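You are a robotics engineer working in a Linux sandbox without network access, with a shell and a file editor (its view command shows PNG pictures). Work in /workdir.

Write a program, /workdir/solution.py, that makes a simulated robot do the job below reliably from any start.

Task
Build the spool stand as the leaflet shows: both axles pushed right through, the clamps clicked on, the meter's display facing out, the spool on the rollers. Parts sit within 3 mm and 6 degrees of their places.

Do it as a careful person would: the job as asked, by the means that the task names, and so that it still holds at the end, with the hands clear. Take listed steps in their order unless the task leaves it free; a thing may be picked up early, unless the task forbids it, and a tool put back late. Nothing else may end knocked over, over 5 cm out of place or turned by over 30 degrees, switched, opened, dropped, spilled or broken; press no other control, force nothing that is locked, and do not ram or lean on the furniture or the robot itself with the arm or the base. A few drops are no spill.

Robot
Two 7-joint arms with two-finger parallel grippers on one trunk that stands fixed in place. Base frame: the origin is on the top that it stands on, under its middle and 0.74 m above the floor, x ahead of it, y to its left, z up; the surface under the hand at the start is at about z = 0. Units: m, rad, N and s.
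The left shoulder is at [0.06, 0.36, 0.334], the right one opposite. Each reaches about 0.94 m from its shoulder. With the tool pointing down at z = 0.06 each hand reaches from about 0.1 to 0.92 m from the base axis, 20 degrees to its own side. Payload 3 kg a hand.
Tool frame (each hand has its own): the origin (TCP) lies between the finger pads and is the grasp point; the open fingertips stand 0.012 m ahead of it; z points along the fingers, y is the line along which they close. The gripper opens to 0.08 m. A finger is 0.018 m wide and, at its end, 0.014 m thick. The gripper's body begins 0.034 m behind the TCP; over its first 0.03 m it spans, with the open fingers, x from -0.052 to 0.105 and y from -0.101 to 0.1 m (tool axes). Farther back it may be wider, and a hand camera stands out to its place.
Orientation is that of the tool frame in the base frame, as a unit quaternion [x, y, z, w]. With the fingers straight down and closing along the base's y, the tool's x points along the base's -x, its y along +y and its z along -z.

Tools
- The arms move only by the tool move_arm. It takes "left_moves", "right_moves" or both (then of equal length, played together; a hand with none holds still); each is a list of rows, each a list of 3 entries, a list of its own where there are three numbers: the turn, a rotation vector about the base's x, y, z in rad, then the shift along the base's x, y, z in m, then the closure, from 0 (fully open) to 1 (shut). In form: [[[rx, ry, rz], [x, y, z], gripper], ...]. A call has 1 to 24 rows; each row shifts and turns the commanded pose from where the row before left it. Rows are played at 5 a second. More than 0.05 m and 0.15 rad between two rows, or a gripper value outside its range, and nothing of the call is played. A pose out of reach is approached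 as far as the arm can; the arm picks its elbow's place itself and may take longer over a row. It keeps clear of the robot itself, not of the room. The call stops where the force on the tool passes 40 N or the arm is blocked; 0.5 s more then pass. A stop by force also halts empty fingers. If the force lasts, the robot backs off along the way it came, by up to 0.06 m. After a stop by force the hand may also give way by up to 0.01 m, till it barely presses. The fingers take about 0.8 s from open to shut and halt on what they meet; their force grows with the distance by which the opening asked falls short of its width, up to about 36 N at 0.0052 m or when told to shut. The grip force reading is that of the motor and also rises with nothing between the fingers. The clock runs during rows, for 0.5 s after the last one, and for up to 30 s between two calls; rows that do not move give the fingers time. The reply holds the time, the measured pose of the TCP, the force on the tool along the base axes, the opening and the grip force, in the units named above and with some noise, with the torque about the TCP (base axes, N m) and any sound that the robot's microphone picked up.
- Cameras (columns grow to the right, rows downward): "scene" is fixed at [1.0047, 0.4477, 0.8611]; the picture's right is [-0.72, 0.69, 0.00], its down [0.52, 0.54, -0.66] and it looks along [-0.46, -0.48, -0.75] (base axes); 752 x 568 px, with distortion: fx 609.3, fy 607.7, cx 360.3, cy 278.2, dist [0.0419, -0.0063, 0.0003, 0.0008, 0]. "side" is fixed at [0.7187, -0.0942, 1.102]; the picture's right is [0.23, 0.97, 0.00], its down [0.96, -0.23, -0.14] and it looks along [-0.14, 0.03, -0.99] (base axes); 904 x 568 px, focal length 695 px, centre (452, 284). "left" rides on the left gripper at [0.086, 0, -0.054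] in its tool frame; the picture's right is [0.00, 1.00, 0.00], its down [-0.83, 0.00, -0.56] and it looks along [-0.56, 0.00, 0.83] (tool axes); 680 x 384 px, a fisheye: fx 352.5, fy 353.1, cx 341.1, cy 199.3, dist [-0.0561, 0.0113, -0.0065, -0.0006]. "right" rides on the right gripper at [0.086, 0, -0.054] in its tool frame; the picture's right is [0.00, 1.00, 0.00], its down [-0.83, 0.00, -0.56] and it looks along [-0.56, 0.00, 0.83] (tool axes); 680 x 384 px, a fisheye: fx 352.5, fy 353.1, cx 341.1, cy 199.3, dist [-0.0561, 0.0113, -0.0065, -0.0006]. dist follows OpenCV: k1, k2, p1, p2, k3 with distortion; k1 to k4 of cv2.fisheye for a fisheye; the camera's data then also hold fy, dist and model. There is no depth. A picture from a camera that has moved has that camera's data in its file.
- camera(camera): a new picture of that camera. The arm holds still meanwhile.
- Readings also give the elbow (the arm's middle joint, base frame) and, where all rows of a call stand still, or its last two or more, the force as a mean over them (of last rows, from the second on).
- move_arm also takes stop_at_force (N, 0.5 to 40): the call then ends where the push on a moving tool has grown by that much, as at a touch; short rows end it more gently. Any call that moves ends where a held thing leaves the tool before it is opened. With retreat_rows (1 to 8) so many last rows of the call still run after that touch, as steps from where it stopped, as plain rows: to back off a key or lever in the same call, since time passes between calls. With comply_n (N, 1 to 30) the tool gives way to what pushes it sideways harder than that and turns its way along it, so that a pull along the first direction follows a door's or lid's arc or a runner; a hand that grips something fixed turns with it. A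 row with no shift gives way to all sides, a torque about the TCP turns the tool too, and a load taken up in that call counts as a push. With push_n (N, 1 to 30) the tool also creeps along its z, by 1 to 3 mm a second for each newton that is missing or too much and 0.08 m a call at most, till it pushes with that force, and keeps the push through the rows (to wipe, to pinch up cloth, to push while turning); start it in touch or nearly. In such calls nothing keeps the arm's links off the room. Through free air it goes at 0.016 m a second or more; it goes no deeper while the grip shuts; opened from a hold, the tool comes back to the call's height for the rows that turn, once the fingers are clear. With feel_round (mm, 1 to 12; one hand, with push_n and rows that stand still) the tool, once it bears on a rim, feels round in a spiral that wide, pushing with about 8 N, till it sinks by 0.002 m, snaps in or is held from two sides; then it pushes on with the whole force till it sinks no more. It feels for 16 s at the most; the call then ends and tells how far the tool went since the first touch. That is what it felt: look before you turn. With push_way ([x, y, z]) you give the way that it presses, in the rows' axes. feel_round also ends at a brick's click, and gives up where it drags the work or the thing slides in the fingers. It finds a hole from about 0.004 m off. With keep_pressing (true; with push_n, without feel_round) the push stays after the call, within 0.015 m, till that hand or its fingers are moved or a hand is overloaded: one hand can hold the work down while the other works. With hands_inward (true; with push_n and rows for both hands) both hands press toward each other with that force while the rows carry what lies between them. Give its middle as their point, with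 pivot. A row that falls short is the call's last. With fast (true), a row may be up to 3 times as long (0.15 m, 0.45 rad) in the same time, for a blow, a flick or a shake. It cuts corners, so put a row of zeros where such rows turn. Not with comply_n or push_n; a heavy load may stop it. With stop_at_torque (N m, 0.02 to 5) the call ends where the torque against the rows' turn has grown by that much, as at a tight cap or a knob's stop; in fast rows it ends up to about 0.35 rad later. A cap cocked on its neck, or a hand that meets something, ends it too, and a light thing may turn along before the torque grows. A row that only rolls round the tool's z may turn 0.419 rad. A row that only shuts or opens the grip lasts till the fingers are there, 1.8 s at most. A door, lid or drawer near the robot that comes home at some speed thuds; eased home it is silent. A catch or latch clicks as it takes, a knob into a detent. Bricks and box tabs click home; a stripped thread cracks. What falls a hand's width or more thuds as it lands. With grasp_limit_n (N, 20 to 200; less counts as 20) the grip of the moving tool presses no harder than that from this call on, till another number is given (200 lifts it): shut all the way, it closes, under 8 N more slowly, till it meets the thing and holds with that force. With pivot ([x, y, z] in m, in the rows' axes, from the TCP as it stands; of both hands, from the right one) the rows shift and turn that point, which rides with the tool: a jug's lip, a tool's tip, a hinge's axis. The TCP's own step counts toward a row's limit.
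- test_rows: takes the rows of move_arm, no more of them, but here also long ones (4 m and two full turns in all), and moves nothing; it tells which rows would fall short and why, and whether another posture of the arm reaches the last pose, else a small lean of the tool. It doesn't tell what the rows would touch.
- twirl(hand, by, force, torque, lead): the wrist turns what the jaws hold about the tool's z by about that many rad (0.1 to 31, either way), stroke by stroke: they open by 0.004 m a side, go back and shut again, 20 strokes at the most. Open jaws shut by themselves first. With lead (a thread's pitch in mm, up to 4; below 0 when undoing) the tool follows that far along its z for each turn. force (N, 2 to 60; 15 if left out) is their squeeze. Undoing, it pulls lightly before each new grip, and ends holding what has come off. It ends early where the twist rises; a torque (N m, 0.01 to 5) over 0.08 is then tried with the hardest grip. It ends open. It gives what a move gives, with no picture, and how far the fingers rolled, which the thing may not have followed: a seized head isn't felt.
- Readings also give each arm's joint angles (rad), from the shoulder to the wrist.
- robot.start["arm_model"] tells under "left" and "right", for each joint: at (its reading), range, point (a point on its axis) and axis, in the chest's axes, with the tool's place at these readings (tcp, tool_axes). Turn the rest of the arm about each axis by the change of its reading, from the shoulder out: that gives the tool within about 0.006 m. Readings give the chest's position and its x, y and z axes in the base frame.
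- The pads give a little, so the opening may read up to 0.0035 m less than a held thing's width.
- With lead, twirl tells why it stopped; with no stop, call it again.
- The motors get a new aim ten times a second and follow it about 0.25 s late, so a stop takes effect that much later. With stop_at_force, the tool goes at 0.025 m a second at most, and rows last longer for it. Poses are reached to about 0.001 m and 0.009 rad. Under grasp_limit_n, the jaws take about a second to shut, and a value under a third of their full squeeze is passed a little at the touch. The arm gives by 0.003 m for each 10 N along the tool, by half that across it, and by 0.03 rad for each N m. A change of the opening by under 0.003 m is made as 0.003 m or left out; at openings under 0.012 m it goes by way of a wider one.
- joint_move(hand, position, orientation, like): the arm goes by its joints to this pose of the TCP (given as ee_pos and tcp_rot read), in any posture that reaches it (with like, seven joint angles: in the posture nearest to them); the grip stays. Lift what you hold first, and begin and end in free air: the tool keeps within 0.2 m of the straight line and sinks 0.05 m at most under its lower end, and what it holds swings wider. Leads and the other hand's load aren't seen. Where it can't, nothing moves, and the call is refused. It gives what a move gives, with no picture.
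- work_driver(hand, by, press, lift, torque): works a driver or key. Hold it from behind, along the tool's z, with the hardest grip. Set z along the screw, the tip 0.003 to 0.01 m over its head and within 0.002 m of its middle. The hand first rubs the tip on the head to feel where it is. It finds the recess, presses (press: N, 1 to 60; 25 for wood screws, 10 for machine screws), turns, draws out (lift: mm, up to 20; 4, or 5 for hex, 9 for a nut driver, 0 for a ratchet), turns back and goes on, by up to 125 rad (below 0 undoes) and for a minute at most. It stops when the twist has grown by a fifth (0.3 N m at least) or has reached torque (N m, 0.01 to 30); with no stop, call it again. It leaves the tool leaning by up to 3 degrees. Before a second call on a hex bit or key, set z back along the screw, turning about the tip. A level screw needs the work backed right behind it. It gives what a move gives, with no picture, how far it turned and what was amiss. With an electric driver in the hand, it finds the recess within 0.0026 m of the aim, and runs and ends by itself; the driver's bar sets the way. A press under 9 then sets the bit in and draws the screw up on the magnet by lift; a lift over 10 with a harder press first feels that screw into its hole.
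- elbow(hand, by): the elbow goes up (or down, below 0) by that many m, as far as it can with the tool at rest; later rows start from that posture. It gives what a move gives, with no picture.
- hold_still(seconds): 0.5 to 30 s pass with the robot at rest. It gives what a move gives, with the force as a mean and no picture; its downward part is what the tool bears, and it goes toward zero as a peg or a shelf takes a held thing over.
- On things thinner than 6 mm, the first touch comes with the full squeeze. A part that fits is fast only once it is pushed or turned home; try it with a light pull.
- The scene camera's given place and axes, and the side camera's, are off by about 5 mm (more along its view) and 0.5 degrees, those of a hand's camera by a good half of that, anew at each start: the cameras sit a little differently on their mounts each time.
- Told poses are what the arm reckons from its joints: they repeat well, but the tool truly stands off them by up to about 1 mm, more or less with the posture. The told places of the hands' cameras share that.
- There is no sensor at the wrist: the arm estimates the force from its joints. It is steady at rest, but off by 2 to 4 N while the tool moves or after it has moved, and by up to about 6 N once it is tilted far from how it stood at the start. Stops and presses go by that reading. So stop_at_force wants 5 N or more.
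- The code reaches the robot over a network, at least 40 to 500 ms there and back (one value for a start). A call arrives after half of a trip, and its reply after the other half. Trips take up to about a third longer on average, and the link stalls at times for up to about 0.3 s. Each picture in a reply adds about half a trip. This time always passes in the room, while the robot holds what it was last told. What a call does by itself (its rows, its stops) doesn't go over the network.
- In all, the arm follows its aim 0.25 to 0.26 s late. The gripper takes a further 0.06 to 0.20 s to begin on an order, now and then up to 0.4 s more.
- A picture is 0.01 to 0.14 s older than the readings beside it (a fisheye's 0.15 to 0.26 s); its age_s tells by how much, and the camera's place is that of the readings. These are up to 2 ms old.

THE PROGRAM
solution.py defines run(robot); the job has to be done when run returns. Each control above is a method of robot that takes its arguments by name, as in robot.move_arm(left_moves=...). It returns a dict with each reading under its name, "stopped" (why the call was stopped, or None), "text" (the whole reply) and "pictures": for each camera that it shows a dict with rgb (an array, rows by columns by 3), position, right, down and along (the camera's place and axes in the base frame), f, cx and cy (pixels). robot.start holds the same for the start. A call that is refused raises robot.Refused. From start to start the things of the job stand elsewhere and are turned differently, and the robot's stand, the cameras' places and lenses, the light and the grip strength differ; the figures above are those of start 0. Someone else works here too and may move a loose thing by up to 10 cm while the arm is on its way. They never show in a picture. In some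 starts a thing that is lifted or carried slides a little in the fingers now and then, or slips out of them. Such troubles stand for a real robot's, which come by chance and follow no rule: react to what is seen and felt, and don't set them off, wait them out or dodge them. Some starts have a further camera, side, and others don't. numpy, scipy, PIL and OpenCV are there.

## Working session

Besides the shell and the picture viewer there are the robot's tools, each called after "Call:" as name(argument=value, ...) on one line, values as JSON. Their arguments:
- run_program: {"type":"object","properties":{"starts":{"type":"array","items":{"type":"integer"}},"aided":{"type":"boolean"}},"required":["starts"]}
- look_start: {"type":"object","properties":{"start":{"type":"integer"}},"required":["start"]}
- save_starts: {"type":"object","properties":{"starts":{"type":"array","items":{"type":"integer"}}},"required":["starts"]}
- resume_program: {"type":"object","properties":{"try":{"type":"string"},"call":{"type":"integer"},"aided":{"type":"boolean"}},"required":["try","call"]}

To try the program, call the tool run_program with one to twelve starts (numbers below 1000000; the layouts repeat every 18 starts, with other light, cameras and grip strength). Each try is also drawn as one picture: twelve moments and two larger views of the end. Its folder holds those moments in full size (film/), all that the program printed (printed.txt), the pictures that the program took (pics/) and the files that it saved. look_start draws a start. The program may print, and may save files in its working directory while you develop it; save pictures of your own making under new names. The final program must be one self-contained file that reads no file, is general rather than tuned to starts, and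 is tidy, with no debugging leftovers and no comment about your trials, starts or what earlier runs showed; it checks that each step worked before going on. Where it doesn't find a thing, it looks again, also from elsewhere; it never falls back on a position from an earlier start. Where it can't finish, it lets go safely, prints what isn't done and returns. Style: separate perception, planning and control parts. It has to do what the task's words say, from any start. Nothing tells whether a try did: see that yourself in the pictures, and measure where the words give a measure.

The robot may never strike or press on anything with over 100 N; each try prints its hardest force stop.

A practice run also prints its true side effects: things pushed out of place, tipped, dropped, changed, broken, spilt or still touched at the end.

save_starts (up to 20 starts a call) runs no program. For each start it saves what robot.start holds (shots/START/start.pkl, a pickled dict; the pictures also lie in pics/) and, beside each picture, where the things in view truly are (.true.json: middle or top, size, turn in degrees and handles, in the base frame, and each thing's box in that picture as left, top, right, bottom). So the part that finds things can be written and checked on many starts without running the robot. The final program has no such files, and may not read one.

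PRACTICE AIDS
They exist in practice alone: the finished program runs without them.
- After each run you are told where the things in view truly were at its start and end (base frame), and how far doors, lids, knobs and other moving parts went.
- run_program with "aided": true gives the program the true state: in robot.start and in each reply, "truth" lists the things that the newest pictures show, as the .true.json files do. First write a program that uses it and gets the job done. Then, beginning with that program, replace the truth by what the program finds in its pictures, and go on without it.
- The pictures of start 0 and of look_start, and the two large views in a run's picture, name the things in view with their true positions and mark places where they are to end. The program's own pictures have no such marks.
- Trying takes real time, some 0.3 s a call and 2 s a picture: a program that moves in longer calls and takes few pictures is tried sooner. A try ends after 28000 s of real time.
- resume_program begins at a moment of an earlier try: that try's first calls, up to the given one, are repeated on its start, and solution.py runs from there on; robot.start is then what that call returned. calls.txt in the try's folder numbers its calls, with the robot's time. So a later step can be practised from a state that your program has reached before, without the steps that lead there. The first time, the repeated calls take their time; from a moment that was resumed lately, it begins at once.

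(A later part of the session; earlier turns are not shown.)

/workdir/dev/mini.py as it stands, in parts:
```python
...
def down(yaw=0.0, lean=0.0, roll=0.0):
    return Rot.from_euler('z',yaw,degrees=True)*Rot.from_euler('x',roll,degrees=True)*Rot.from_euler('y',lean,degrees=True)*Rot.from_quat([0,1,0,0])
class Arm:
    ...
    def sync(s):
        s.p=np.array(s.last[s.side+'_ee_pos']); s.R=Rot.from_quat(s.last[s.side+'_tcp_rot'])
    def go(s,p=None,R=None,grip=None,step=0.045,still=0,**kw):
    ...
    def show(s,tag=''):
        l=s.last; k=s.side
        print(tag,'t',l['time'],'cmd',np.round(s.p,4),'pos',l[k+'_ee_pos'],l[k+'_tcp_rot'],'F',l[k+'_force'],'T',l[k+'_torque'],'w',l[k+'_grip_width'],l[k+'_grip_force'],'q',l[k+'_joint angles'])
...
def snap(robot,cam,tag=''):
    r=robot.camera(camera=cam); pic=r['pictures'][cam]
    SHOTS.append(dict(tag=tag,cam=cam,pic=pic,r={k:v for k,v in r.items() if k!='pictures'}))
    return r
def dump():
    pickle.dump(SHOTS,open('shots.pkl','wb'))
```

```bash
cd /workdir; cat > dev/cam.py <<'E'
import numpy as np, cv2, pickle
class Cam:
    def __init__(s,pic):
        s.rgb=pic.get('rgb'); s.p=np.array(pic['position'],float)
        M=np.array([pic['right'],pic['down'],pic['along']],float); U,_,Vt=np.linalg.svd(M); s.M=U@Vt
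        s.fx=pic['f']; s.fy=pic.get('fy',s.fx); s.cx=pic['cx']; s.cy=pic['cy']; s.model=pic.get('model'); s.d=np.array(pic.get('dist',[0,0,0,0,0]),float)
        s.K=np.array([[s.fx,0,s.cx],[0,s.fy,s.cy],[0,0,1]])
    def proj(s,P):
        P=np.asarray(P,float); c=(P-s.p)@s.M.T; x,y,z=c[...,0],c[...,1],c[...,2]
        if s.model=='fisheye':
            r=np.hypot(x,y)+1e-12; t=np.arctan2(r,z); t2=t*t; k=s.d
            td=t*(1+t2*(k[0]+t2*(k[1]+t2*(k[2]+t2*k[3])))); a=x*td/r; b=y*td/r
        else:
            a=x/z;b=y/z; r2=a*a+b*b; k1,k2,p1,p2,k3=s.d; g=1+r2*(k1+r2*(k2+r2*k3))
            a,b=a*g+2*p1*a*b+p2*(r2+2*a*a), b*g+p1*(r2+2*b*b)+2*p2*a*b
        return np.stack([s.fx*a+s.cx,s.fy*b+s.cy],-1)
    def ray(s,uv):
        uv=np.asarray(uv,float); sh=uv.shape[:-1]; q=uv.reshape(-1,1,2)
        n=cv2.fisheye.undistortPoints(q,s.K,s.d) if s.model=='fisheye' else cv2.undistortPoints(q,s.K,s.d)
        d=np.c_[n.reshape(-1,2),np.ones(len(q))]@s.M; d/=np.linalg.norm(d,axis=1)[:,None]
        return d.reshape(sh+(3,))
    def onz(s,uv,z):
        d=s.ray(uv); return s.p+d*((z-s.p[2])/d[...,2])[...,None]
    def ortho(s,c,ax,ay,w,h,res):
        u,v=np.meshgrid((np.arange(int(w/res))+.5)*res-w/2,(np.arange(int(h/res))+.5)*res-h/2)
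        P=np.array(c)+u[...,None]*np.array(ax)+v[...,None]*np.array(ay)
        uv=s.proj(P).astype(np.float32)
        return cv2.remap(np.ascontiguousarray(s.rgb),uv[...,0],uv[...,1],cv2.INTER_CUBIC)
def tri(cams,uvs):
    A=np.zeros((3,3));b=np.zeros(3)
    for c,uv in zip(cams,uvs):
        d=c.ray(uv); Q=np.eye(3)-np.outer(d,d); A+=Q; b+=Q@c.p
    return np.linalg.solve(A,b)
def start(n): return pickle.load(open(f'/workdir/shots/{n}/start.pkl','rb'))
E
cat > /tmp/a.py <<'E'
import sys; sys.path.insert(0,'/workdir/dev')
from cam import *
import json,glob
c0=Cam(start(0)['pictures']['scene']); c6=Cam(start(6)['pictures']['scene']); c7=Cam(start(7)['pictures']['scene'])
print(tri([c0,c6,c7],[(645,154),(327,28),(1414-752,146)]))
print(tri([c6,c7],[(143,81),(1207-752,58)]))
print(tri([c0,c6,c7],[(553,312),(384,171),(1318-752,315)]))
for s in [0,18,1,19,3,21,6,24,16,34,10,1000,17,5003,77777]:
    d=start(s)
    t=json.load(open(f'shots/{s}/pics/000_scene.true.json'))
    print(s,s%18,d['left_ee_pos'],d['pictures']['scene']['position'],[(x['centre'],x['yaw'],x['tilt']) for x in t['things'] if x['name'] in('humidity meter','side cheek')], {k:(v['f'],v['cx'],v['cy'],v.get('model'),v['rgb'].shape) for k,v in d['pictures'].items() if k in('left',)})
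E
python3 /tmp/a.py
```

```text
[0.18506052 0.21051388 0.28852903]
[ 0.18749104 -0.17852227  0.29174582]
[0.32395916 0.21588867 0.04370444]
0 0 [0.4852, -0.0034, 0.3076] [1.0047 0.4477 0.8611] [([0.55, -0.405, 0.027], 90.0, 0), ([0.55, -0.343, 0.027], 90.0, 0), ([0.553, 0.408, 0.024], 125.0, 0)] {'left': (352.5, 341.1, 199.3, 'fisheye', (384, 680, 3))}
18 0 [0.554, 0.0802, 0.2517] [ 1.1898 -0.9256  0.8479] [([0.55, -0.405, 0.027], 90.0, 0), ([0.55, -0.343, 0.027], 90.0, 0), ([0.553, 0.408, 0.024], 125.0, 0)] {'left': (352.5, 341.1, 199.3, 'fisheye', (384, 680, 3))}
1 1 [0.5725, 0.0563, 0.3353] [ 1.0446 -0.5985  0.7394] [([0.55, -0.405, 0.027], 90.0, 0), ([0.55, -0.343, 0.027], 90.0, 0), ([0.638, 0.439, 0.022], 65.0, 16)] {'left': (352.5, 341.1, 199.3, 'fisheye', (384, 680, 3))}
19 1 [0.5435, 0.061, 0.2714] [ 1.0224 -0.5685  0.7908] [([0.55, -0.405, 0.027], 90.0, 0), ([0.55, -0.343, 0.027], 90.0, 0), ([0.638, 0.439, 0.022], 65.0, 16)] {'left': (352.5, 341.1, 199.3, 'fisheye', (384, 680, 3))}
3 3 [0.6502, 0.0015, 0.3475] [ 1.0774 -0.555   0.7507] [([0.55, -0.405, 0.027], 90.0, 0), ([0.55, -0.343, 0.027], 90.0, 0), ([0.612, 0.458, 0.007], -136.0, 90)] {'left': (352.5, 341.1, 199.3, 'fisheye', (384, 680, 3))}
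21 3 [0.5584, 0.0463, 0.3357] [ 1.0939 -0.5112  0.7819] [([0.55, -0.405, 0.027], 90.0, 0), ([0.55, -0.343, 0.027], 90.0, 0), ([0.612, 0.458, 0.007], -136.0, 90)] {'left': (352.5, 341.1, 199.3, 'fisheye', (384, 680, 3))}
6 6 [0.6108, 0.0269, 0.3467] [ 1.0746 -0.7157  0.6571] [([0.624, -0.448, 0.027], 5.0, 0), ([0.55, -0.343, 0.027], 90.0, 0), ([0.5, 0.46, 0.016], -58.0, 0)] {'left': (352.5, 341.1, 199.3, 'fisheye', (384, 680, 3))}
24 6 [0.5644, 0.0406, 0.3217] [ 1.0936 -0.5935  0.787 ] [([0.624, -0.448, 0.027], 5.0, 0), ([0.55, -0.343, 0.027], 90.0, 0), ([0.5, 0.46, 0.016], -58.0, 0)] {'left': (352.5, 341.1, 199.3, 'fisheye', (384, 680, 3))}
16 16 [0.6679, 0.165, 0.312] [ 1.2063 -0.225   0.7659] [([0.816, -0.215, 0.027], -145.0, 0), ([0.702, -0.207, 0.027], 135.0, 0), ([0.298, 0.359, 0.007], 139.0, 90)] {'left': (352.5, 341.1, 199.3, 'fisheye', (384, 680, 3))}
34 16 [0.5509, 0.1, 0.2488] [ 1.5958 -0.3234  0.7938] [([0.816, -0.215, 0.027], -145.0, 0), ([0.702, -0.207, 0.027], 135.0, 0), ([0.298, 0.359, 0.007], 139.0, 90)] {'left': (352.5, 341.1, 199.3, 'fisheye', (384, 680, 3))}
10 10 [0.6216, 0.111, 0.3413] [ 0.9828 -0.6184  0.7588] [([0.55, -0.405, 0.027], 90.0, 0), ([0.55, -0.343, 0.027], 90.0, 0), ([0.564, 0.455, 0.007], 175.0, 90)] {'left': (352.5, 341.1, 199.3, 'fisheye', (384, 680, 3))}
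1000 10 [0.4851, -0.0003, 0.3169] [ 0.9074 -0.5182  0.9103] [([0.55, -0.405, 0.027], 90.0, 0), ([0.55, -0.343, 0.027], 90.0, 0), ([0.564, 0.455, 0.007], 175.0, 90)] {'left': (352.5, 341.1, 199.3, 'fisheye', (384, 680, 3))}
17 17 [0.5564, 0.0618, 0.3154] [ 0.8542 -0.7475  0.6772] [([0.55, -0.405, 0.027], 90.0, 0), ([0.55, -0.343, 0.027], 90.0, 0), ([0.525, 0.488, 0.016], -99.0, 0)] {'left': (352.5, 341.1, 199.3, 'fisheye', (384, 680, 3))}
5003 17 [0.5986, 0.0824, 0.2871] [ 1.108  -0.5481  0.7448] [([0.55, -0.405, 0.027], 90.0, 0), ([0.55, -0.343, 0.027], 90.0, 0), ([0.525, 0.488, 0.016], -99.0, 0)] {'left': (352.5, 341.1, 199.3, 'fisheye', (384, 680, 3))}
77777 17 [0.6868, 0.129, 0.2587] [ 1.1714 -0.8327  1.    ] [([0.55, -0.405, 0.027], 90.0, 0), ([0.55, -0.343, 0.027], 90.0, 0), ([0.525, 0.488, 0.016], -99.0, 0)] {'left': (352.5, 341.1, 199.3, 'fisheye', (384, 680, 3))}
```

```bash
cd /workdir; cat dev/mini.py > solution.py; cat >> solution.py <<'E'
def run(robot):
    print([m for m in dir(robot) if not m.startswith('_')])
    L=Arm(robot,'left'); R=Arm(robot,'right')
    r=L.go([0.5,0.05,0.30],down(0)); print(r['text']); print(r.keys(), r['pictures'].keys())
    L.go(None,down(90)); L.show()
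    L.go([0.45,0.0,0.28],down(175,-20)); L.show()
    r=snap(robot,'left','leaf'); print(r['text']); print(r.get('truth'))
    for y in (-0.12,-0.03,0.06,0.15):
        L.go([0.27,y,0.27],down(175,-20)); L.show(); snap(robot,'left','leaf')
        L.go([0.31,y,0.19],down(175,-20)); L.show(); snap(robot,'left','leaf')
        L.go([0.36,y,0.125],down(175,-20)); L.show(); snap(robot,'left','leaf')
        L.go([0.36,y,0.25],down(175,-20)); 
    dump()
E
```

```text
(no output)
```

Call:
run_program(starts=[0], aided=true)

```text
start 0: the program ran to its end; ended at 41 s after 32 calls; force stops 0; side effects: none; picture: runs/003_start0/film.png
truly, at the start (base frame, m): side cheek middle [0.55, -0.405, 0.027], turned 90.0 degrees; side cheek middle [0.55, -0.343, 0.027], turned 90.0 degrees; red bearing middle [0.589, -0.265, 0.019], turned 0.0 degrees; red bearing middle [0.589, -0.205, 0.019], turned 0.0 degrees; red bearing middle [0.519, -0.265, 0.019], turned 0.0 degrees; red bearing middle [0.519, -0.205, 0.019], turned 0.0 degrees; flanged roller middle [0.429, -0.235, 0.026], turned 0.0 degrees; knobbed axle middle [0.594, 0.222, 0.021], turned 0.0 degrees; flanged roller middle [0.359, -0.235, 0.026], turned 0.0 degrees; knobbed axle middle [0.534, 0.222, 0.021], turned 0.0 degrees; desiccant cartridge middle [0.57, -0.135, 0.022], turned 90.0 degrees; humidity meter middle [0.553, 0.408, 0.024], turned 125.0 degrees; filament guide middle [0.42, -0.135, 0.048], turned 90.0 degrees; sample spool middle [0.41, 0.32, 0.08], turned -142.0 degrees; bearing clamp middle [0.395, -0.405, 0.022], turned 90.0 degrees; bearing clamp middle [0.395, -0.343, 0.022], turned 90.0 degrees
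truly, at the end (base frame, m): side cheek middle [0.55, -0.405, 0.027], turned 90.0 degrees; side cheek middle [0.55, -0.343, 0.027], turned 90.0 degrees; red bearing middle [0.589, -0.265, 0.019], turned 0.0 degrees; red bearing middle [0.589, -0.205, 0.019], turned 0.0 degrees; red bearing middle [0.519, -0.265, 0.019], turned 0.0 degrees; red bearing middle [0.519, -0.205, 0.019], turned 0.0 degrees; flanged roller middle [0.429, -0.235, 0.026], turned 0.0 degrees; knobbed axle middle [0.594, 0.222, 0.021], turned 0.0 degrees; flanged roller middle [0.359, -0.235, 0.026], turned 0.0 degrees; knobbed axle middle [0.534, 0.222, 0.021], turned 0.0 degrees; desiccant cartridge middle [0.57, -0.135, 0.022], turned 90.0 degrees; humidity meter middle [0.553, 0.408, 0.024], turned 125.0 degrees; filament guide middle [0.42, -0.135, 0.048], turned 90.0 degrees; sample spool middle [0.41, 0.32, 0.08], turned -142.0 degrees; bearing clamp middle [0.395, -0.405, 0.022], turned 90.0 degrees; bearing clamp middle [0.395, -0.343, 0.022], turned 90.0 degrees
 clamp', 'centre': [0.395, -0.343, 0.022], 'size': [0.012, 0.12, 0.028], 'yaw': 90.0, 'tilt': 0, 'foot_top_z': [0.008, 0.036]}]
 t 11.2 cmd [ 0.27 -0.12  0.27] pos [0.466, 0.0212, 0.291] [0.898, -0.431, -0.086, -0.003] F [-0.8, -1.2, 0.7] T [0.08, -0.14, -0.09] w 0.08 0.1 q [1.775, 1.723, -2.044, 1.918, 1.438, 2.206, 2.072]
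 t 13.1 cmd [ 0.31 -0.12  0.19] pos [0.4802, 0.0222, 0.2618] [0.896, -0.434, -0.09, -0.008] F [-2.3, -2.3, 1.3] T [0.12, -0.27, -0.09] w 0.08 0.1 q [1.775, 1.723, -1.976, 1.911, 1.456, 2.143, 2.073]
 t 14.8 cmd [ 0.36  -0.12   0.125] pos [0.4975, 0.0222, 0.2389] [0.894, -0.438, -0.09, -0.009] F [-2.0, -2.1, 1.3] T [0.16, -0.22, -0.06] w 0.08 0.1 q [1.749, 1.73, -1.93, 1.887, 1.489, 2.1, 2.073]
 t 18.6 cmd [ 0.27 -0.03  0.27] pos [0.4075, 0.1123, 0.384] [0.894, -0.438, -0.088, -0.008] F [-0.8, -2.3, 1.2] T [0.3, -0.09, -0.17] w 0.08 0.1 q [1.932, 1.487, -2.145, 2.096, 1.028, 2.128, 1.878]
 t 20.6 cmd [ 0.31 -0.03  0.19] pos [0.4476, 0.1127, 0.3037] [0.894, -0.438, -0.091, -0.008] F [-1.5, -1.2, 1.7] T [0.14, -0.15, -0.08] w 0.08 0.0 q [1.916, 1.487, -1.955, 2.14, 1.138, 1.965, 1.904]
 t 22.6 cmd [ 0.36  -0.03   0.125] pos [0.4979, 0.1122, 0.2391] [0.894, -0.438, -0.091, -0.008] F [-2.5, -1.4, 0.9] T [0.02, -0.25, -0.03] w 0.08 0.1 q [1.824, 1.447, -1.78, 2.079, 1.222, 1.813, 1.925]
 t 26.5 cmd [0.27 0.06 0.27] pos [0.4075, 0.2027, 0.384] [0.895, -0.438, -0.086, -0.009] F [-1.1, -0.4, 0.6] T [0.1, -0.21, -0.02] w 0.08 0.1 q [1.948, 1.384, -2.157, 2.25, 0.876, 1.974, 1.73]
 t 28.4 cmd [0.31 0.06 0.19] pos [0.4478, 0.2028, 0.3038] [0.894, -0.438, -0.091, -0.008] F [-1.3, -1.9, 1.7] T [0.08, -0.17, -0.02] w 0.08 0.0 q [1.892, 1.408, -1.962, 2.283, 1.028, 1.847, 1.737]
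 t 30.6 cmd [0.36  0.06  0.125] pos [0.4976, 0.2022, 0.2383] [0.894, -0.439, -0.091, -0.008] F [-2.3, -2.7, 1.2] T [-0.01, -0.24, -0.08] w 0.08 0.0 q [1.772, 1.426, -1.789, 2.215, 1.164, 1.751, 1.74]
 t 34.3 cmd [0.27 0.15 0.27] pos [0.4068, 0.2923, 0.3839] [0.894, -0.439, -0.086, -0.008] F [-1.5, -1.4, 1.0] T [0.2, -0.31, -0.1] w 0.08 0.0 q [1.847, 1.358, -2.192, 2.344, 0.796, 1.892, 1.532]
 t 36.3 cmd [0.31 0.15 0.19] pos [0.4474, 0.2924, 0.3037] [0.894, -0.438, -0.09, -0.008] F [-1.0, -1.6, 0.6] T [0.0, -0.1, 0.0] w 0.08 0.1 q [1.787, 1.381, -1.983, 2.375, 0.967, 1.772, 1.545]
 t 38.3 cmd [0.36  0.15  0.125] pos [0.4977, 0.2927, 0.2395] [0.894, -0.439, -0.091, -0.008] F [-1.6, -1.9, 1.3] T [-0.05, -0.16, -0.06] w 0.08 0.2 q [1.674, 1.365, -1.789, 2.302, 1.101, 1.658, 1.566]
```

```bash
cd /workdir; ls runs/003_start0 runs/003_start0/pics | head -50; cut -c1-400 runs/003_start0/printed.txt | head -50; head -8 runs/003_start0/calls.txt | cut -c1-300
```

```text
runs/003_start0:
calls.txt
film
film.png
pics
printed.txt
shots.pkl
solution.py

runs/003_start0/pics:
000_left.json
000_left.png
000_right.json
000_right.png
000_scene.json
000_scene.png
000_side.json
000_side.png
005_left.json
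005_left.png
007_left.json
007_left.png
010_left.json
010_left.png
012_left.json
012_left.png
016_left.json
016_left.png
018_left.json
018_left.png
020_left.json
020_left.png
024_left.json
024_left.png
026_left.json
026_left.png
029_left.json
029_left.png
032_left.json
032_left.png
035_left.json
035_left.png
037_left.json
037_left.png
['Refused', 'start']
time: 1.2
left_ee_pos: [0.4999, 0.0507, 0.3003]
left_tcp_rot: [0.0, 1.0, -0.001, 0.0]
left_force: [-0.2, -1.9, 0.5]
left_torque: [0.11, -0.04, -0.09]
left_grip_width: 0.08
left_grip_force: 0.1
left_joint angles: [0.543, 0.003, 0.068, 2.15, 0.002, 0.986, 0.611]
left_elbow: [0.1279, 0.3121, 0.6498]
right_ee_pos: [0.4817, -0.4718, 0.3108]
right_tcp_rot: [0.0, 1.0, 0.0, 0.0]
right_force: [-0.3, 0.4, 0.1]
right_torque: [-0.05, -0.07, -0.05]
right_grip_width: 0.08
right_grip_force: 0.0
right_joint angles: [-0.286, -0.311, 0.026, 2.463, 0.01, 0.988, -0.267]
right_elbow: [0.0429, -0.3529, 0.6599]
left joints allow a turn about the tool's z of: [4.189, -1.396]
chest position: [-0.0, 0.0, 0.334]
chest axes: [[1.0, 0.0, 0.0], [0.0, 1.0, 0.0], [0.0, 0.0, 1.0]]
dict_keys(['stopped', 'text', 'time', 'left_ee_pos', 'left_tcp_rot', 'left_force', 'left_torque', 'left_grip_width', 'left_grip_force', 'left_joint angles', 'left_elbow', 'right_ee_pos', 'right_tcp_rot', 'right_force', 'right_torque', 'right_grip_width', 'right_grip_force', 'right_joint angles', 'right_elbow', "left joints allow a turn about the tool's z of", 'chest position', 'chest axes', 'truth
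 t 7.1 cmd [0.5  0.05 0.3 ] pos [0.5003, 0.0504, 0.3002] [0.709, -0.705, -0.002, -0.002] F [-1.6, -1.3, 0.7] T [0.06, -0.17, -0.16] w 0.08 0.1 q [2.058, 0.78, -1.672, 2.087, 0.815, 1.278, 1.62]
 t 9.4 cmd [0.45 0.   0.28] pos [0.4768, 0.0271, 0.2906] [0.9, -0.427, -0.086, -0.004] F [-0.4, -1.0, 1.0] T [0.11, -0.01, -0.14] w 0.08 0.1 q [1.765, 1.684, -2.018, 1.904, 1.414, 2.168, 2.072]
taken
[{'name': 'side cheek', 'centre': [0.55, -0.405, 0.027], 'size': [0.012, 0.12, 0.037], 'yaw': 90.0, 'tilt': 0, 'foot_top_z': [0.008, 0.045]}, {'name': 'side cheek', 'centre': [0.55, -0.343, 0.027], 'size': [0.012, 0.12, 0.037], 'yaw': 90.0, 'tilt': 0, 'foot_top_z': [0.008, 0.045]}, {'name': 'red bearing', 'centre': [0.589, -0.265, 0.019], 'size': [0.022, 0.022, 0.007], 'yaw': 0.0, 'tilt': 90, 'foo
 t 11.2 cmd [ 0.27 -0.12  0.27] pos [0.466, 0.0212, 0.291] [0.898, -0.431, -0.086, -0.003] F [-0.8, -1.2, 0.7] T [0.08, -0.14, -0.09] w 0.08 0.1 q [1.775, 1.723, -2.044, 1.918, 1.438, 2.206, 2.072]
 t 13.1 cmd [ 0.31 -0.12  0.19] pos [0.4802, 0.0222, 0.2618] [0.896, -0.434, -0.09, -0.008] F [-2.3, -2.3, 1.3] T [0.12, -0.27, -0.09] w 0.08 0.1 q [1.775, 1.723, -1.976, 1.911, 1.456, 2.143, 2.073]
 t 14.8 cmd [ 0.36  -0.12   0.125] pos [0.4975, 0.0222, 0.2389] [0.894, -0.438, -0.09, -0.009] F [-2.0, -2.1, 1.3] T [0.16, -0.22, -0.06] w 0.08 0.1 q [1.749, 1.73, -1.93, 1.887, 1.489, 2.1, 2.073]
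 t 18.6 cmd [ 0.27 -0.03  0.27] pos [0.4075, 0.1123, 0.384] [0.894, -0.438, -0.088, -0.008] F [-0.8, -2.3, 1.2] T [0.3, -0.09, -0.17] w 0.08 0.1 q [1.932, 1.487, -2.145, 2.096, 1.028, 2.128, 1.878]
 t 20.6 cmd [ 0.31 -0.03  0.19] pos [0.4476, 0.1127, 0.3037] [0.894, -0.438, -0.091, -0.008] F [-1.5, -1.2, 1.7] T [0.14, -0.15, -0.08] w 0.08 0.0 q [1.916, 1.487, -1.955, 2.14, 1.138, 1.965, 1.904]
 t 22.6 cmd [ 0.36  -0.03   0.125] pos [0.4979, 0.1122, 0.2391] [0.894, -0.438, -0.091, -0.008] F [-2.5, -1.4, 0.9] T [0.02, -0.25, -0.03] w 0.08 0.1 q [1.824, 1.447, -1.78, 2.079, 1.222, 1.813, 1.925]
 t 26.5 cmd [0.27 0.06 0.27] pos [0.4075, 0.2027, 0.384] [0.895, -0.438, -0.086, -0.009] F [-1.1, -0.4, 0.6] T [0.1, -0.21, -0.02] w 0.08 0.1 q [1.948, 1.384, -2.157, 2.25, 0.876, 1.974, 1.73]
 t 28.4 cmd [0.31 0.06 0.19] pos [0.4478, 0.2028, 0.3038] [0.894, -0.438, -0.091, -0.008] F [-1.3, -1.9, 1.7] T [0.08, -0.17, -0.02] w 0.08 0.0 q [1.892, 1.408, -1.962, 2.283, 1.028, 1.847, 1.737]
 t 30.6 cmd [0.36  0.06  0.125] pos [0.4976, 0.2022, 0.2383] [0.894, -0.439, -0.091, -0.008] F [-2.3, -2.7, 1.2] T [-0.01, -0.24, -0.08] w 0.08 0.0 q [1.772, 1.426, -1.789, 2.215, 1.164, 1.751, 1.74]
 t 34.3 cmd [0.27 0.15 0.27] pos [0.4068, 0.2923, 0.3839] [0.894, -0.439, -0.086, -0.008] F [-1.5, -1.4, 1.0] T [0.2, -0.31, -0.1] w 0.08 0.0 q [1.847, 1.358, -2.192, 2.344, 0.796, 1.892, 1.532]
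 t 36.3 cmd [0.31 0.15 0.19] pos [0.4474, 0.2924, 0.3037] [0.894, -0.438, -0.09, -0.008] F [-1.0, -1.6, 0.6] T [0.0, -0.1, 0.0] w 0.08 0.1 q [1.787, 1.381, -1.983, 2.375, 0.967, 1.772, 1.545]
 t 38.3 cmd [0.36  0.15  0.125] pos [0.4977, 0.2927, 0.2395] [0.894, -0.439, -0.091, -0.008] F [-1.6, -1.9, 1.3] T [-0.05, -0.16, -0.06] w 0.08 0.2 q [1.674, 1.365, -1.789, 2.302, 1.101, 1.658, 1.566]
1 1.2 s move_arm
2 7.1 s move_arm
3 9.4 s move_arm
4 9.8 s camera
5 11.2 s move_arm
6 11.7 s camera
7 13.1 s move_arm
8 13.5 s camera
```

```bash
cd /workdir; cat dev/mini.py > solution.py; cat >> solution.py <<'E'
def run(robot):
    L=Arm(robot,'left'); R=Arm(robot,'right')
    r=L.go([0.5,0.05,0.30],down(0))
    L.go(None,down(-90))
    L.go([0.45,0.0,0.28],down(-179,-20)); L.show()
    r=snap(robot,'left','leaf')
    for y in (-0.12,-0.03,0.06,0.15):
        L.go([0.27,y,0.27],down(-179,-20)); snap(robot,'left','leaf')
        L.go([0.31,y,0.19],down(-179,-20));  snap(robot,'left','leaf')
        L.go([0.36,y,0.125],down(-179,-20)); snap(robot,'left','leaf')
        L.go([0.36,y,0.25],down(-179,-20)); 
    L.show()
    dump()
E
```

```text
(no output)
```

Call:
run_program(starts=[0])

```text
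start 0: the program ran to its end; ended at 41 s after 32 calls; force stops 0; side effects: none; picture: runs/004_start0/film.png
truly, at the start (base frame, m): side cheek middle [0.55, -0.405, 0.027], turned 90.0 degrees; side cheek middle [0.55, -0.343, 0.027], turned 90.0 degrees; red bearing middle [0.589, -0.265, 0.019], turned 0.0 degrees; red bearing middle [0.589, -0.205, 0.019], turned 0.0 degrees; red bearing middle [0.519, -0.265, 0.019], turned 0.0 degrees; red bearing middle [0.519, -0.205, 0.019], turned 0.0 degrees; flanged roller middle [0.429, -0.235, 0.026], turned 0.0 degrees; knobbed axle middle [0.594, 0.222, 0.021], turned 0.0 degrees; flanged roller middle [0.359, -0.235, 0.026], turned 0.0 degrees; knobbed axle middle [0.534, 0.222, 0.021], turned 0.0 degrees; desiccant cartridge middle [0.57, -0.135, 0.022], turned 90.0 degrees; humidity meter middle [0.553, 0.408, 0.024], turned 125.0 degrees; filament guide middle [0.42, -0.135, 0.048], turned 90.0 degrees; sample spool middle [0.41, 0.32, 0.08], turned -142.0 degrees; bearing clamp middle [0.395, -0.405, 0.022], turned 90.0 degrees; bearing clamp middle [0.395, -0.343, 0.022], turned 90.0 degrees
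truly, at the end (base frame, m): side cheek middle [0.55, -0.405, 0.027], turned 90.0 degrees; side cheek middle [0.55, -0.343, 0.027], turned 90.0 degrees; red bearing middle [0.589, -0.265, 0.019], turned 0.0 degrees; red bearing middle [0.589, -0.205, 0.019], turned 0.0 degrees; red bearing middle [0.519, -0.265, 0.019], turned 0.0 degrees; red bearing middle [0.519, -0.205, 0.019], turned 0.0 degrees; flanged roller middle [0.429, -0.235, 0.026], turned 0.0 degrees; knobbed axle middle [0.594, 0.222, 0.021], turned 0.0 degrees; flanged roller middle [0.359, -0.235, 0.026], turned 0.0 degrees; knobbed axle middle [0.534, 0.222, 0.021], turned 0.0 degrees; desiccant cartridge middle [0.57, -0.135, 0.022], turned 90.0 degrees; humidity meter middle [0.553, 0.408, 0.024], turned 125.0 degrees; filament guide middle [0.42, -0.135, 0.048], turned 90.0 degrees; sample spool middle [0.41, 0.32, 0.08], turned -142.0 degrees; bearing clamp middle [0.395, -0.405, 0.022], turned 90.0 degrees; bearing clamp middle [0.395, -0.343, 0.022], turned 90.0 degrees
 t 7.9 cmd [0.45 0.   0.28] pos [0.45, 0.0002, 0.2795] [0.985, 0.011, -0.175, 0.001] F [-2.3, -1.5, 0.7] T [0.02, -0.13, -0.11] w 0.08 0.1 q [0.501, 0.159, 0.178, 1.977, 0.202, 1.288, -2.524]
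 t 40.9 cmd [0.36 0.15 0.25] pos [0.3596, 0.1494, 0.2507] [0.985, 0.01, -0.172, 0.002] F [-1.7, -1.3, 0.2] T [0.05, -0.24, -0.18] w 0.08 0.1 q [0.48, -0.265, 0.051, 2.546, 0.208, 1.168, -2.705]
```

```bash
cd /workdir; cat > /tmp/a.py <<'E'
import sys; sys.path.insert(0,'/workdir/dev')
from cam import *
from PIL import Image
S=pickle.load(open('runs/004_start0/shots.pkl','rb'))
cams=[Cam(s['pic']) for s in S]
top=np.array([0.186,0.016,0.290]); up=np.array([-0.486,0,0.874]); 
c=top-up*0.15
res=0.00022
w,h=0.42,0.32
u,v=np.meshgrid((np.arange(int(w/res))+.5)*res-w/2,(np.arange(int(h/res))+.5)*res-h/2)
P=c+u[...,None]*np.array([0,1,0])+v[...,None]*(-up)
best=np.zeros(u.shape); out=np.zeros(u.shape+(3,),np.uint8)
for cm in cams:
    uv=cm.proj(P).astype(np.float32)
    sc=1/np.linalg.norm(P-cm.p,axis=-1)**2*((uv[...,0]>20)&(uv[...,0]<660)&(uv[...,1]>2)&(uv[...,1]<275))
    im=cv2.remap(cm.rgb,uv[...,0],uv[...,1],cv2.INTER_CUBIC)
    m=sc>best; out[m]=im[m]; best[m]=sc[m]
Image.fromarray(out).save('/tmp/leaf.png')
E
python3 /tmp/a.py
```

```text
(no output)
```

View /tmp/leaf.png

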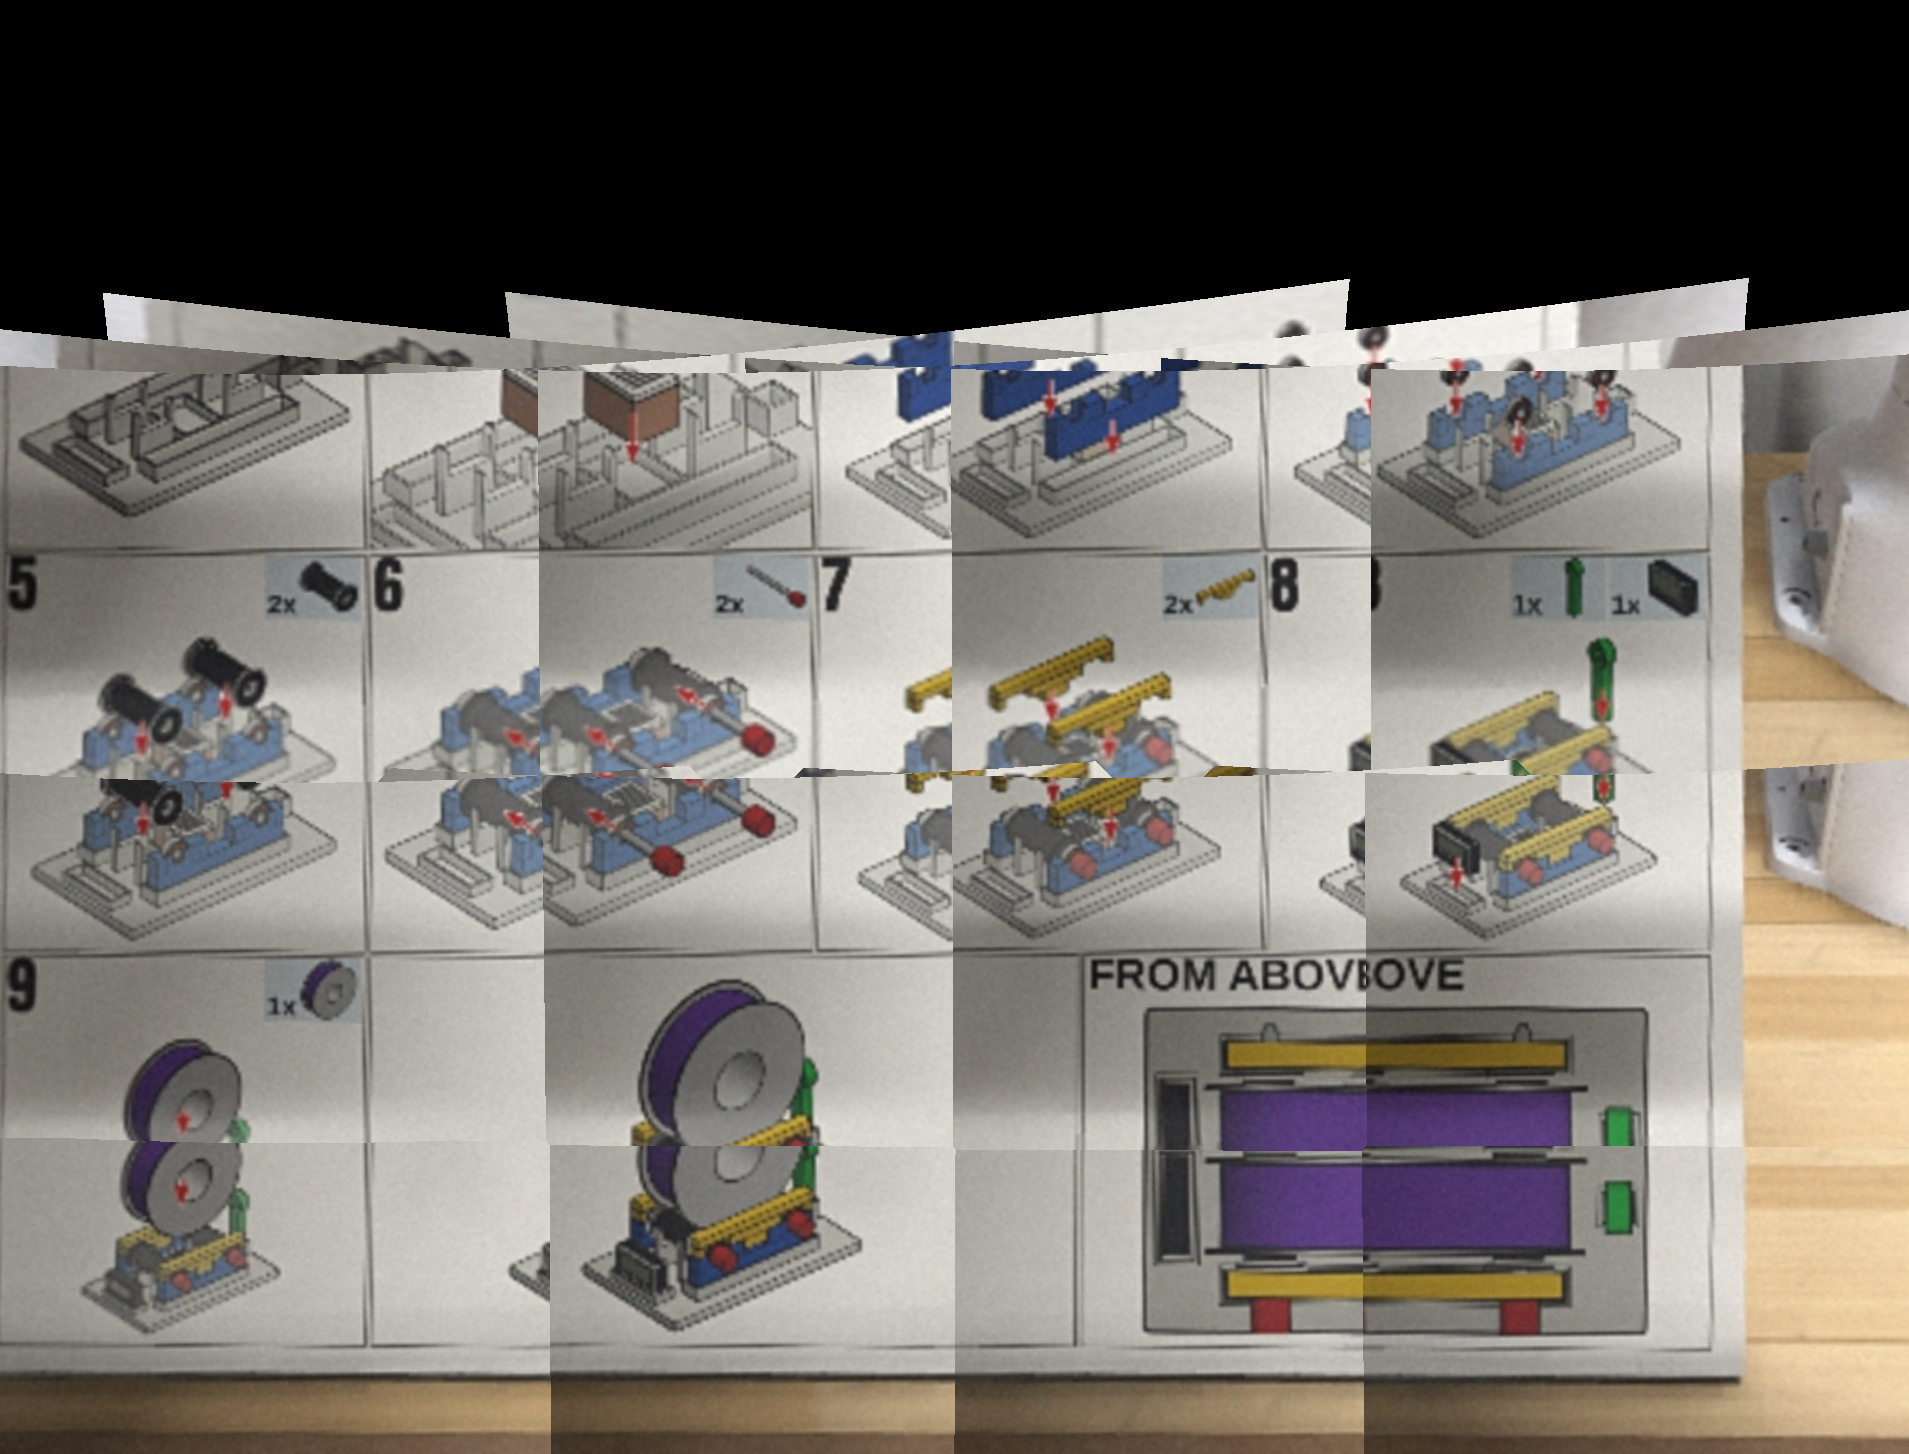

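```bash
cd /workdir; cat > /tmp/a.py <<'E'
import sys; sys.path.insert(0,'/workdir/dev')
from cam import *
from PIL import Image
from scipy.optimize import minimize
S=pickle.load(open('runs/004_start0/shots.pkl','rb'))
cams=[Cam(s['pic']) for s in S]
def render(par,res,blend=True):
    off,ang=par
    up=np.array([-np.sin(ang),0,np.cos(ang)]); n=np.array([np.cos(ang),0,np.sin(ang)])
    c=np.array([0.259,0.016,0.159])-n*off
    w,h=0.44,0.32
    u,v=np.meshgrid((np.arange(int(w/res))+.5)*res-w/2,(np.arange(int(h/res))+.5)*res-h/2)
    P=c+u[...,None]*np.array([0,1,0])+v[...,None]*(-up)
    ims=[];ws=[]
    for cm in cams:
        uv=cm.proj(P).astype(np.float32)
        ok=(uv[...,0]>20)&(uv[...,0]<660)&(uv[...,1]>2)&((uv[...,1]<275)|((abs(uv[...,0]-340)<100)&(uv[...,1]<380)))
        ws.append((1/np.linalg.norm(P-cm.p,axis=-1)*ok).astype(np.float32)); ims.append(cv2.remap(cm.rgb,uv[...,0],uv[...,1],cv2.INTER_CUBIC))
    return ims,ws,c
def cost(par):
    ims,ws,_=render(par,0.001)
    g=np.array([cv2.GaussianBlur(i.mean(2),(0,0),1)-cv2.GaussianBlur(i.mean(2),(0,0),6) for i in ims]); w=np.array(ws)>0
    m=(g*w).sum(0)/(w.sum(0)+1e-6)
    return -(m[40:-40,40:-40]**2).mean()
best=min(((cost((o,a)),o,a) for o in np.arange(0.01,0.04,0.005) for a in (0.45,0.52,0.6)))
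r=minimize(cost,best[1:],method='Nelder-Mead',options=dict(maxfev=50,initial_simplex=[best[1:],(best[1]+.003,best[2]),(best[1],best[2]+.02)])); print(r.x)
ims,ws,c=render(r.x,0.00024); print(c)
num=0;den=1e-9
for i,w in zip(ims,ws):
    ww=(w/6)**10; num=num+i*ww[...,None]; den=den+ww
Image.fromarray((num/den[...,None]).clip(0,255).astype(np.uint8)[:900]).save('/tmp/leaf.png')
E
python3 /tmp/a.py
```

```text
[0.04023827 0.52165196]
[0.22411353 0.016      0.13894875]
```

View /tmp/leaf.png

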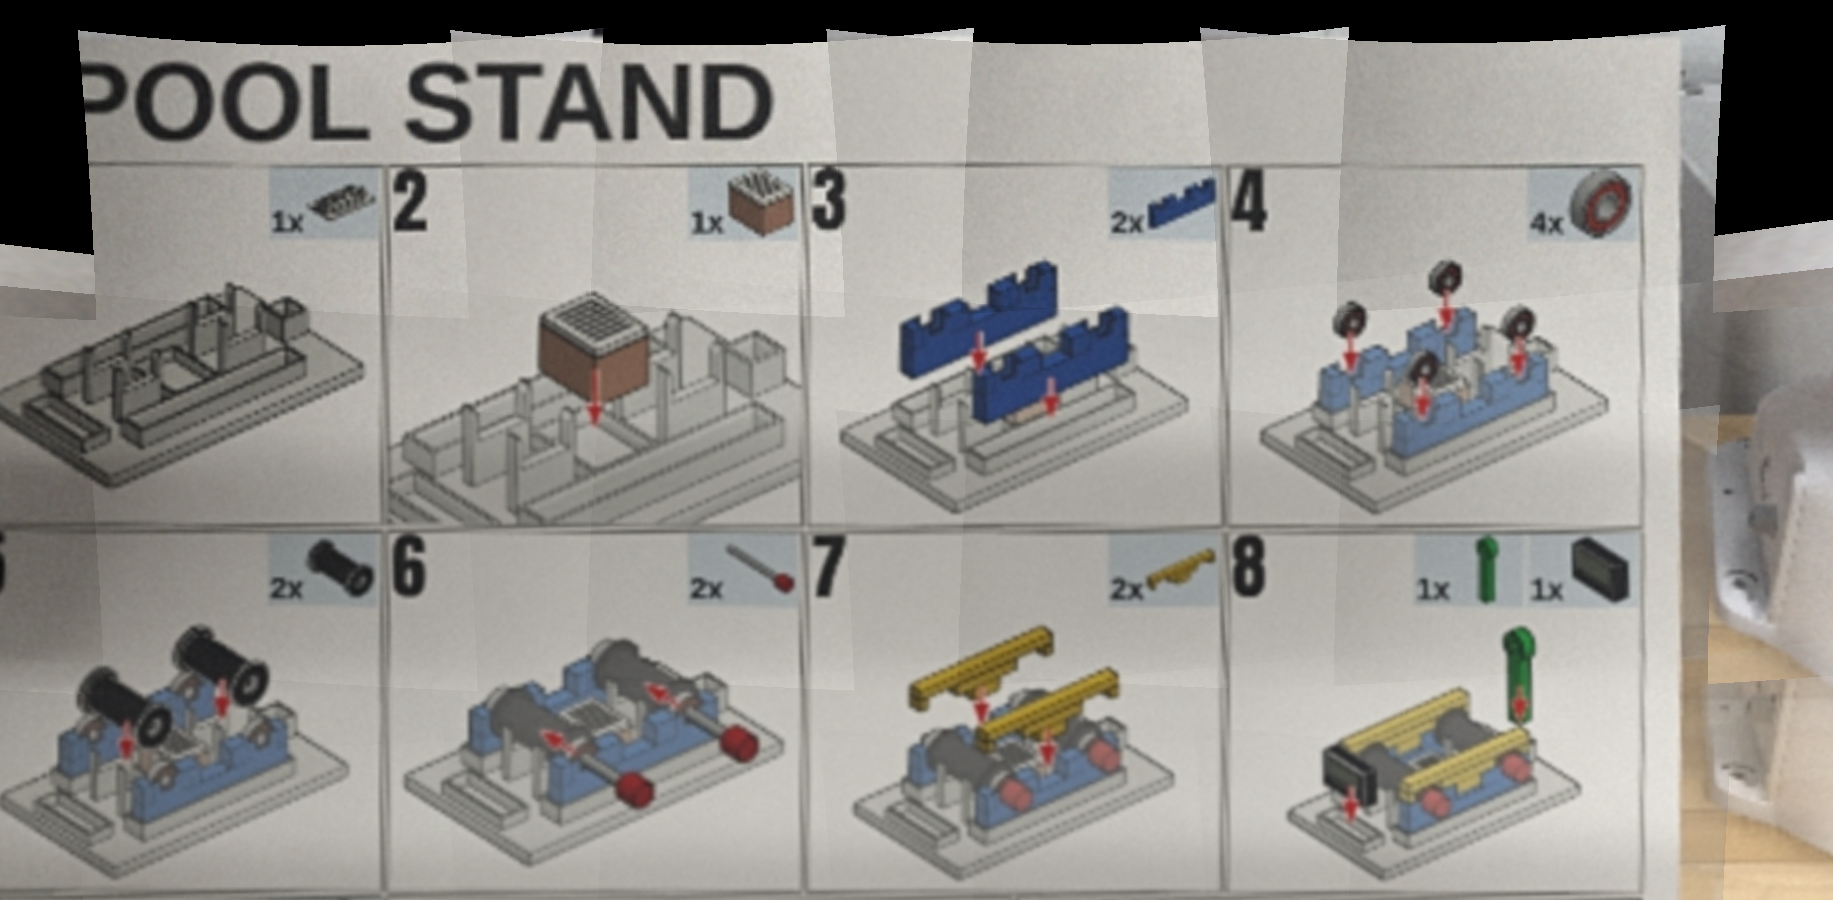

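```bash
cd /workdir; cat >> dev/mini.py <<'E'
CAMP=np.array([0.086,0,-0.054]); CAMZ=np.array([-0.56,0,0.83]); CAMD=np.array([-0.83,0,-0.56])
def viewpose(P,yaw,lean,dist,up=0.15,roll=0):
    R=down(yaw,lean,roll); d=CAMZ-up*CAMD; d=d/np.linalg.norm(d)
    return np.array(P)-R.apply(CAMP+d*dist),R
def look(A,P,yaw,lean,dist,tag,up=0.15,roll=0):
    p,R=viewpose(P,yaw,lean,dist,up,roll)
    A.go(p,R,still=2)
    e=np.linalg.norm(np.array(A.last[A.side+'_ee_pos'])-p)
    if e>0.003: print('short',tag,yaw,lean,e); A.sync()
    return snap(A.robot,A.side,tag)
E
cat dev/mini.py > solution.py; cat >> solution.py <<'E'
def run(robot):
    L=Arm(robot,'left'); R=Arm(robot,'right')
    B=[0.505,0.0,0.02]
    for dx in (-0.05,0,0.05):
        look(L,[B[0]+dx,0,0.02],0,30,0.17,'base',0.05)
    for yaw in (0,45,-45,-90,-135,-179):
        look(L,B,yaw,0,0.19,'base')
        look(L,B,yaw,20,0.18,'base')
    L.go([0.5,0.1,0.25],down(-90))
    L.go([0.5,0.2,0.25],down(0))
    for yaw in (0,-45,-90):
        look(L,[0.594,0.222,0.021],yaw,5,0.18,'axle')
    L.go([0.55,0.3,0.25],down(-90))
    for yaw in (-179,-235,-135):
        look(L,[0.553,0.408,0.024],yaw,-10,0.18,'meter')
    L.go([0.5,0.3,0.3],down(-90))
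    look(L,[0.41,0.32,0.10],-90,0,0.24,'spool')
    look(L,[0.41,0.32,0.10],0,20,0.24,'spool')
    look(L,[0.41,0.32,0.10],45,-10,0.27,'spool')
    L.go([0.45,0.35,0.35],down(0))
    for name,P in (('cheek',[0.55,-0.405,0.03]),('clamp',[0.395,-0.405,0.022]),('roller',[0.429,-0.235,0.026]),('bearing',[0.589,-0.265,0.019]),('cart',[0.57,-0.135,0.022]),('guide',[0.42,-0.135,0.06])):
        for yaw,lean in ((0,25),(45,0),(90,-15),(90,20),(135,-5)):
            if name in('clamp','roller','guide') and yaw==0: yaw=60
            look(R,P,yaw,lean,0.16 if name not in('roller','guide') else 0.19,name)
        R.go(R.p+[0,0,0.08])
    dump()
E
```

```text
(no output)
```

Call:
run_program(starts=[0], aided=true)

```text
start 0: the program ran to its end; ended at 198 s after 119 calls; force stops 0; side effects: none; picture: runs/005_start0/film.png
truly, at the start (base frame, m): side cheek middle [0.55, -0.405, 0.027], turned 90.0 degrees; side cheek middle [0.55, -0.343, 0.027], turned 90.0 degrees; red bearing middle [0.589, -0.265, 0.019], turned 0.0 degrees; red bearing middle [0.589, -0.205, 0.019], turned 0.0 degrees; red bearing middle [0.519, -0.265, 0.019], turned 0.0 degrees; red bearing middle [0.519, -0.205, 0.019], turned 0.0 degrees; flanged roller middle [0.429, -0.235, 0.026], turned 0.0 degrees; knobbed axle middle [0.594, 0.222, 0.021], turned 0.0 degrees; flanged roller middle [0.359, -0.235, 0.026], turned 0.0 degrees; knobbed axle middle [0.534, 0.222, 0.021], turned 0.0 degrees; desiccant cartridge middle [0.57, -0.135, 0.022], turned 90.0 degrees; humidity meter middle [0.553, 0.408, 0.024], turned 125.0 degrees; filament guide middle [0.42, -0.135, 0.048], turned 90.0 degrees; sample spool middle [0.41, 0.32, 0.08], turned -142.0 degrees;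 bearing clamp middle [0.395, -0.405, 0.022], turned 90.0 degrees; bearing clamp middle [0.395, -0.343, 0.022], turned 90.0 degrees
truly, at the end (base frame, m): side cheek middle [0.55, -0.405, 0.027], turned 90.0 degrees; side cheek middle [0.55, -0.343, 0.027], turned 90.0 degrees; red bearing middle [0.589, -0.265, 0.019], turned 0.0 degrees; red bearing middle [0.589, -0.205, 0.019], turned 0.0 degrees; red bearing middle [0.519, -0.265, 0.019], turned 0.0 degrees; red bearing middle [0.519, -0.205, 0.019], turned 0.0 degrees; flanged roller middle [0.429, -0.235, 0.026], turned 0.0 degrees; knobbed axle middle [0.594, 0.222, 0.021], turned 0.0 degrees; flanged roller middle [0.359, -0.235, 0.026], turned 0.0 degrees; knobbed axle middle [0.534, 0.222, 0.021], turned 0.0 degrees; desiccant cartridge middle [0.57, -0.135, 0.022], turned 90.0 degrees; humidity meter middle [0.553, 0.408, 0.024], turned 125.0 degrees; filament guide middle [0.42, -0.135, 0.048], turned 90.0 degrees; sample spool middle [0.41, 0.32, 0.08], turned -142.0 degrees; bearing clamp middle [0.395, -0.405, 0.022], turned 90.0 degrees; bearing clamp middle [0.395, -0.343, 0.022], turned 90.0 degrees
STOP stopped in row 5 (right hand): the arm was blocked (forearm on something outside); the commanded pose is now the measured one
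short bearing 90 -15 0.011807541705528767
STOP stopped in row 9 (right hand): the arm was blocked (forearm on something outside); the commanded pose is now the measured one
short bearing 135 -5 0.0042046009690735716
```

```bash
cd /workdir; cat > dev/sheet.py <<'E'
import sys; sys.path.insert(0,'/workdir/dev')
from cam import *
from PIL import Image, ImageDraw
def sheet(ims,cols,path='/tmp/s.png',labels=None):
    h=max(i.shape[0] for i in ims); w=max(i.shape[1] for i in ims); rows=(len(ims)+cols-1)//cols
    o=Image.new('RGB',(w*cols,h*rows)); d=ImageDraw.Draw(o)
    for k,i in enumerate(ims):
        o.paste(Image.fromarray(np.ascontiguousarray(i)),((k%cols)*w,(k//cols)*h))
        d.text(((k%cols)*w+3,(k//cols)*h+3),str(labels[k]) if labels else str(k),fill=(255,0,255))
    o.save(path)
def crop(cm,P,w,h,z):
    u,v=cm.proj(P); M=np.array([[z,0,w/2-u*z],[0,z,h/2-v*z]])
    return cv2.warpAffine(np.ascontiguousarray(cm.rgb),M,(w,h),flags=cv2.INTER_CUBIC)
E
cat > /tmp/a.py <<'E'
import sys; sys.path.insert(0,'/workdir/dev')
from sheet import *
S=pickle.load(open('runs/005_start0/shots.pkl','rb'))
for i,s in enumerate(S):
    if s['cam']=='right': print(i,s['tag'],s['r']['right_ee_pos'],s['r']['right_elbow'],s['r']['right_joint angles'])
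ids=[1,3,7,9]
sheet([crop(Cam(S[i]['pic']),[0.505,0,0.02],900,640,2.0) for i in ids],2,labels=ids)
E
python3 /tmp/a.py
```

```text
Traceback (most recent call last):
  File "/tmp/a.py", line 5, in <module>
    if s['cam']=='right': print(i,s['tag'],s['r']['right_ee_pos'],s['r']['right_elbow'],s['r']['right_joint angles'])
                                           ~~~~~~^^^^^^^^^^^^^^^^
KeyError: 'right_ee_pos'
```

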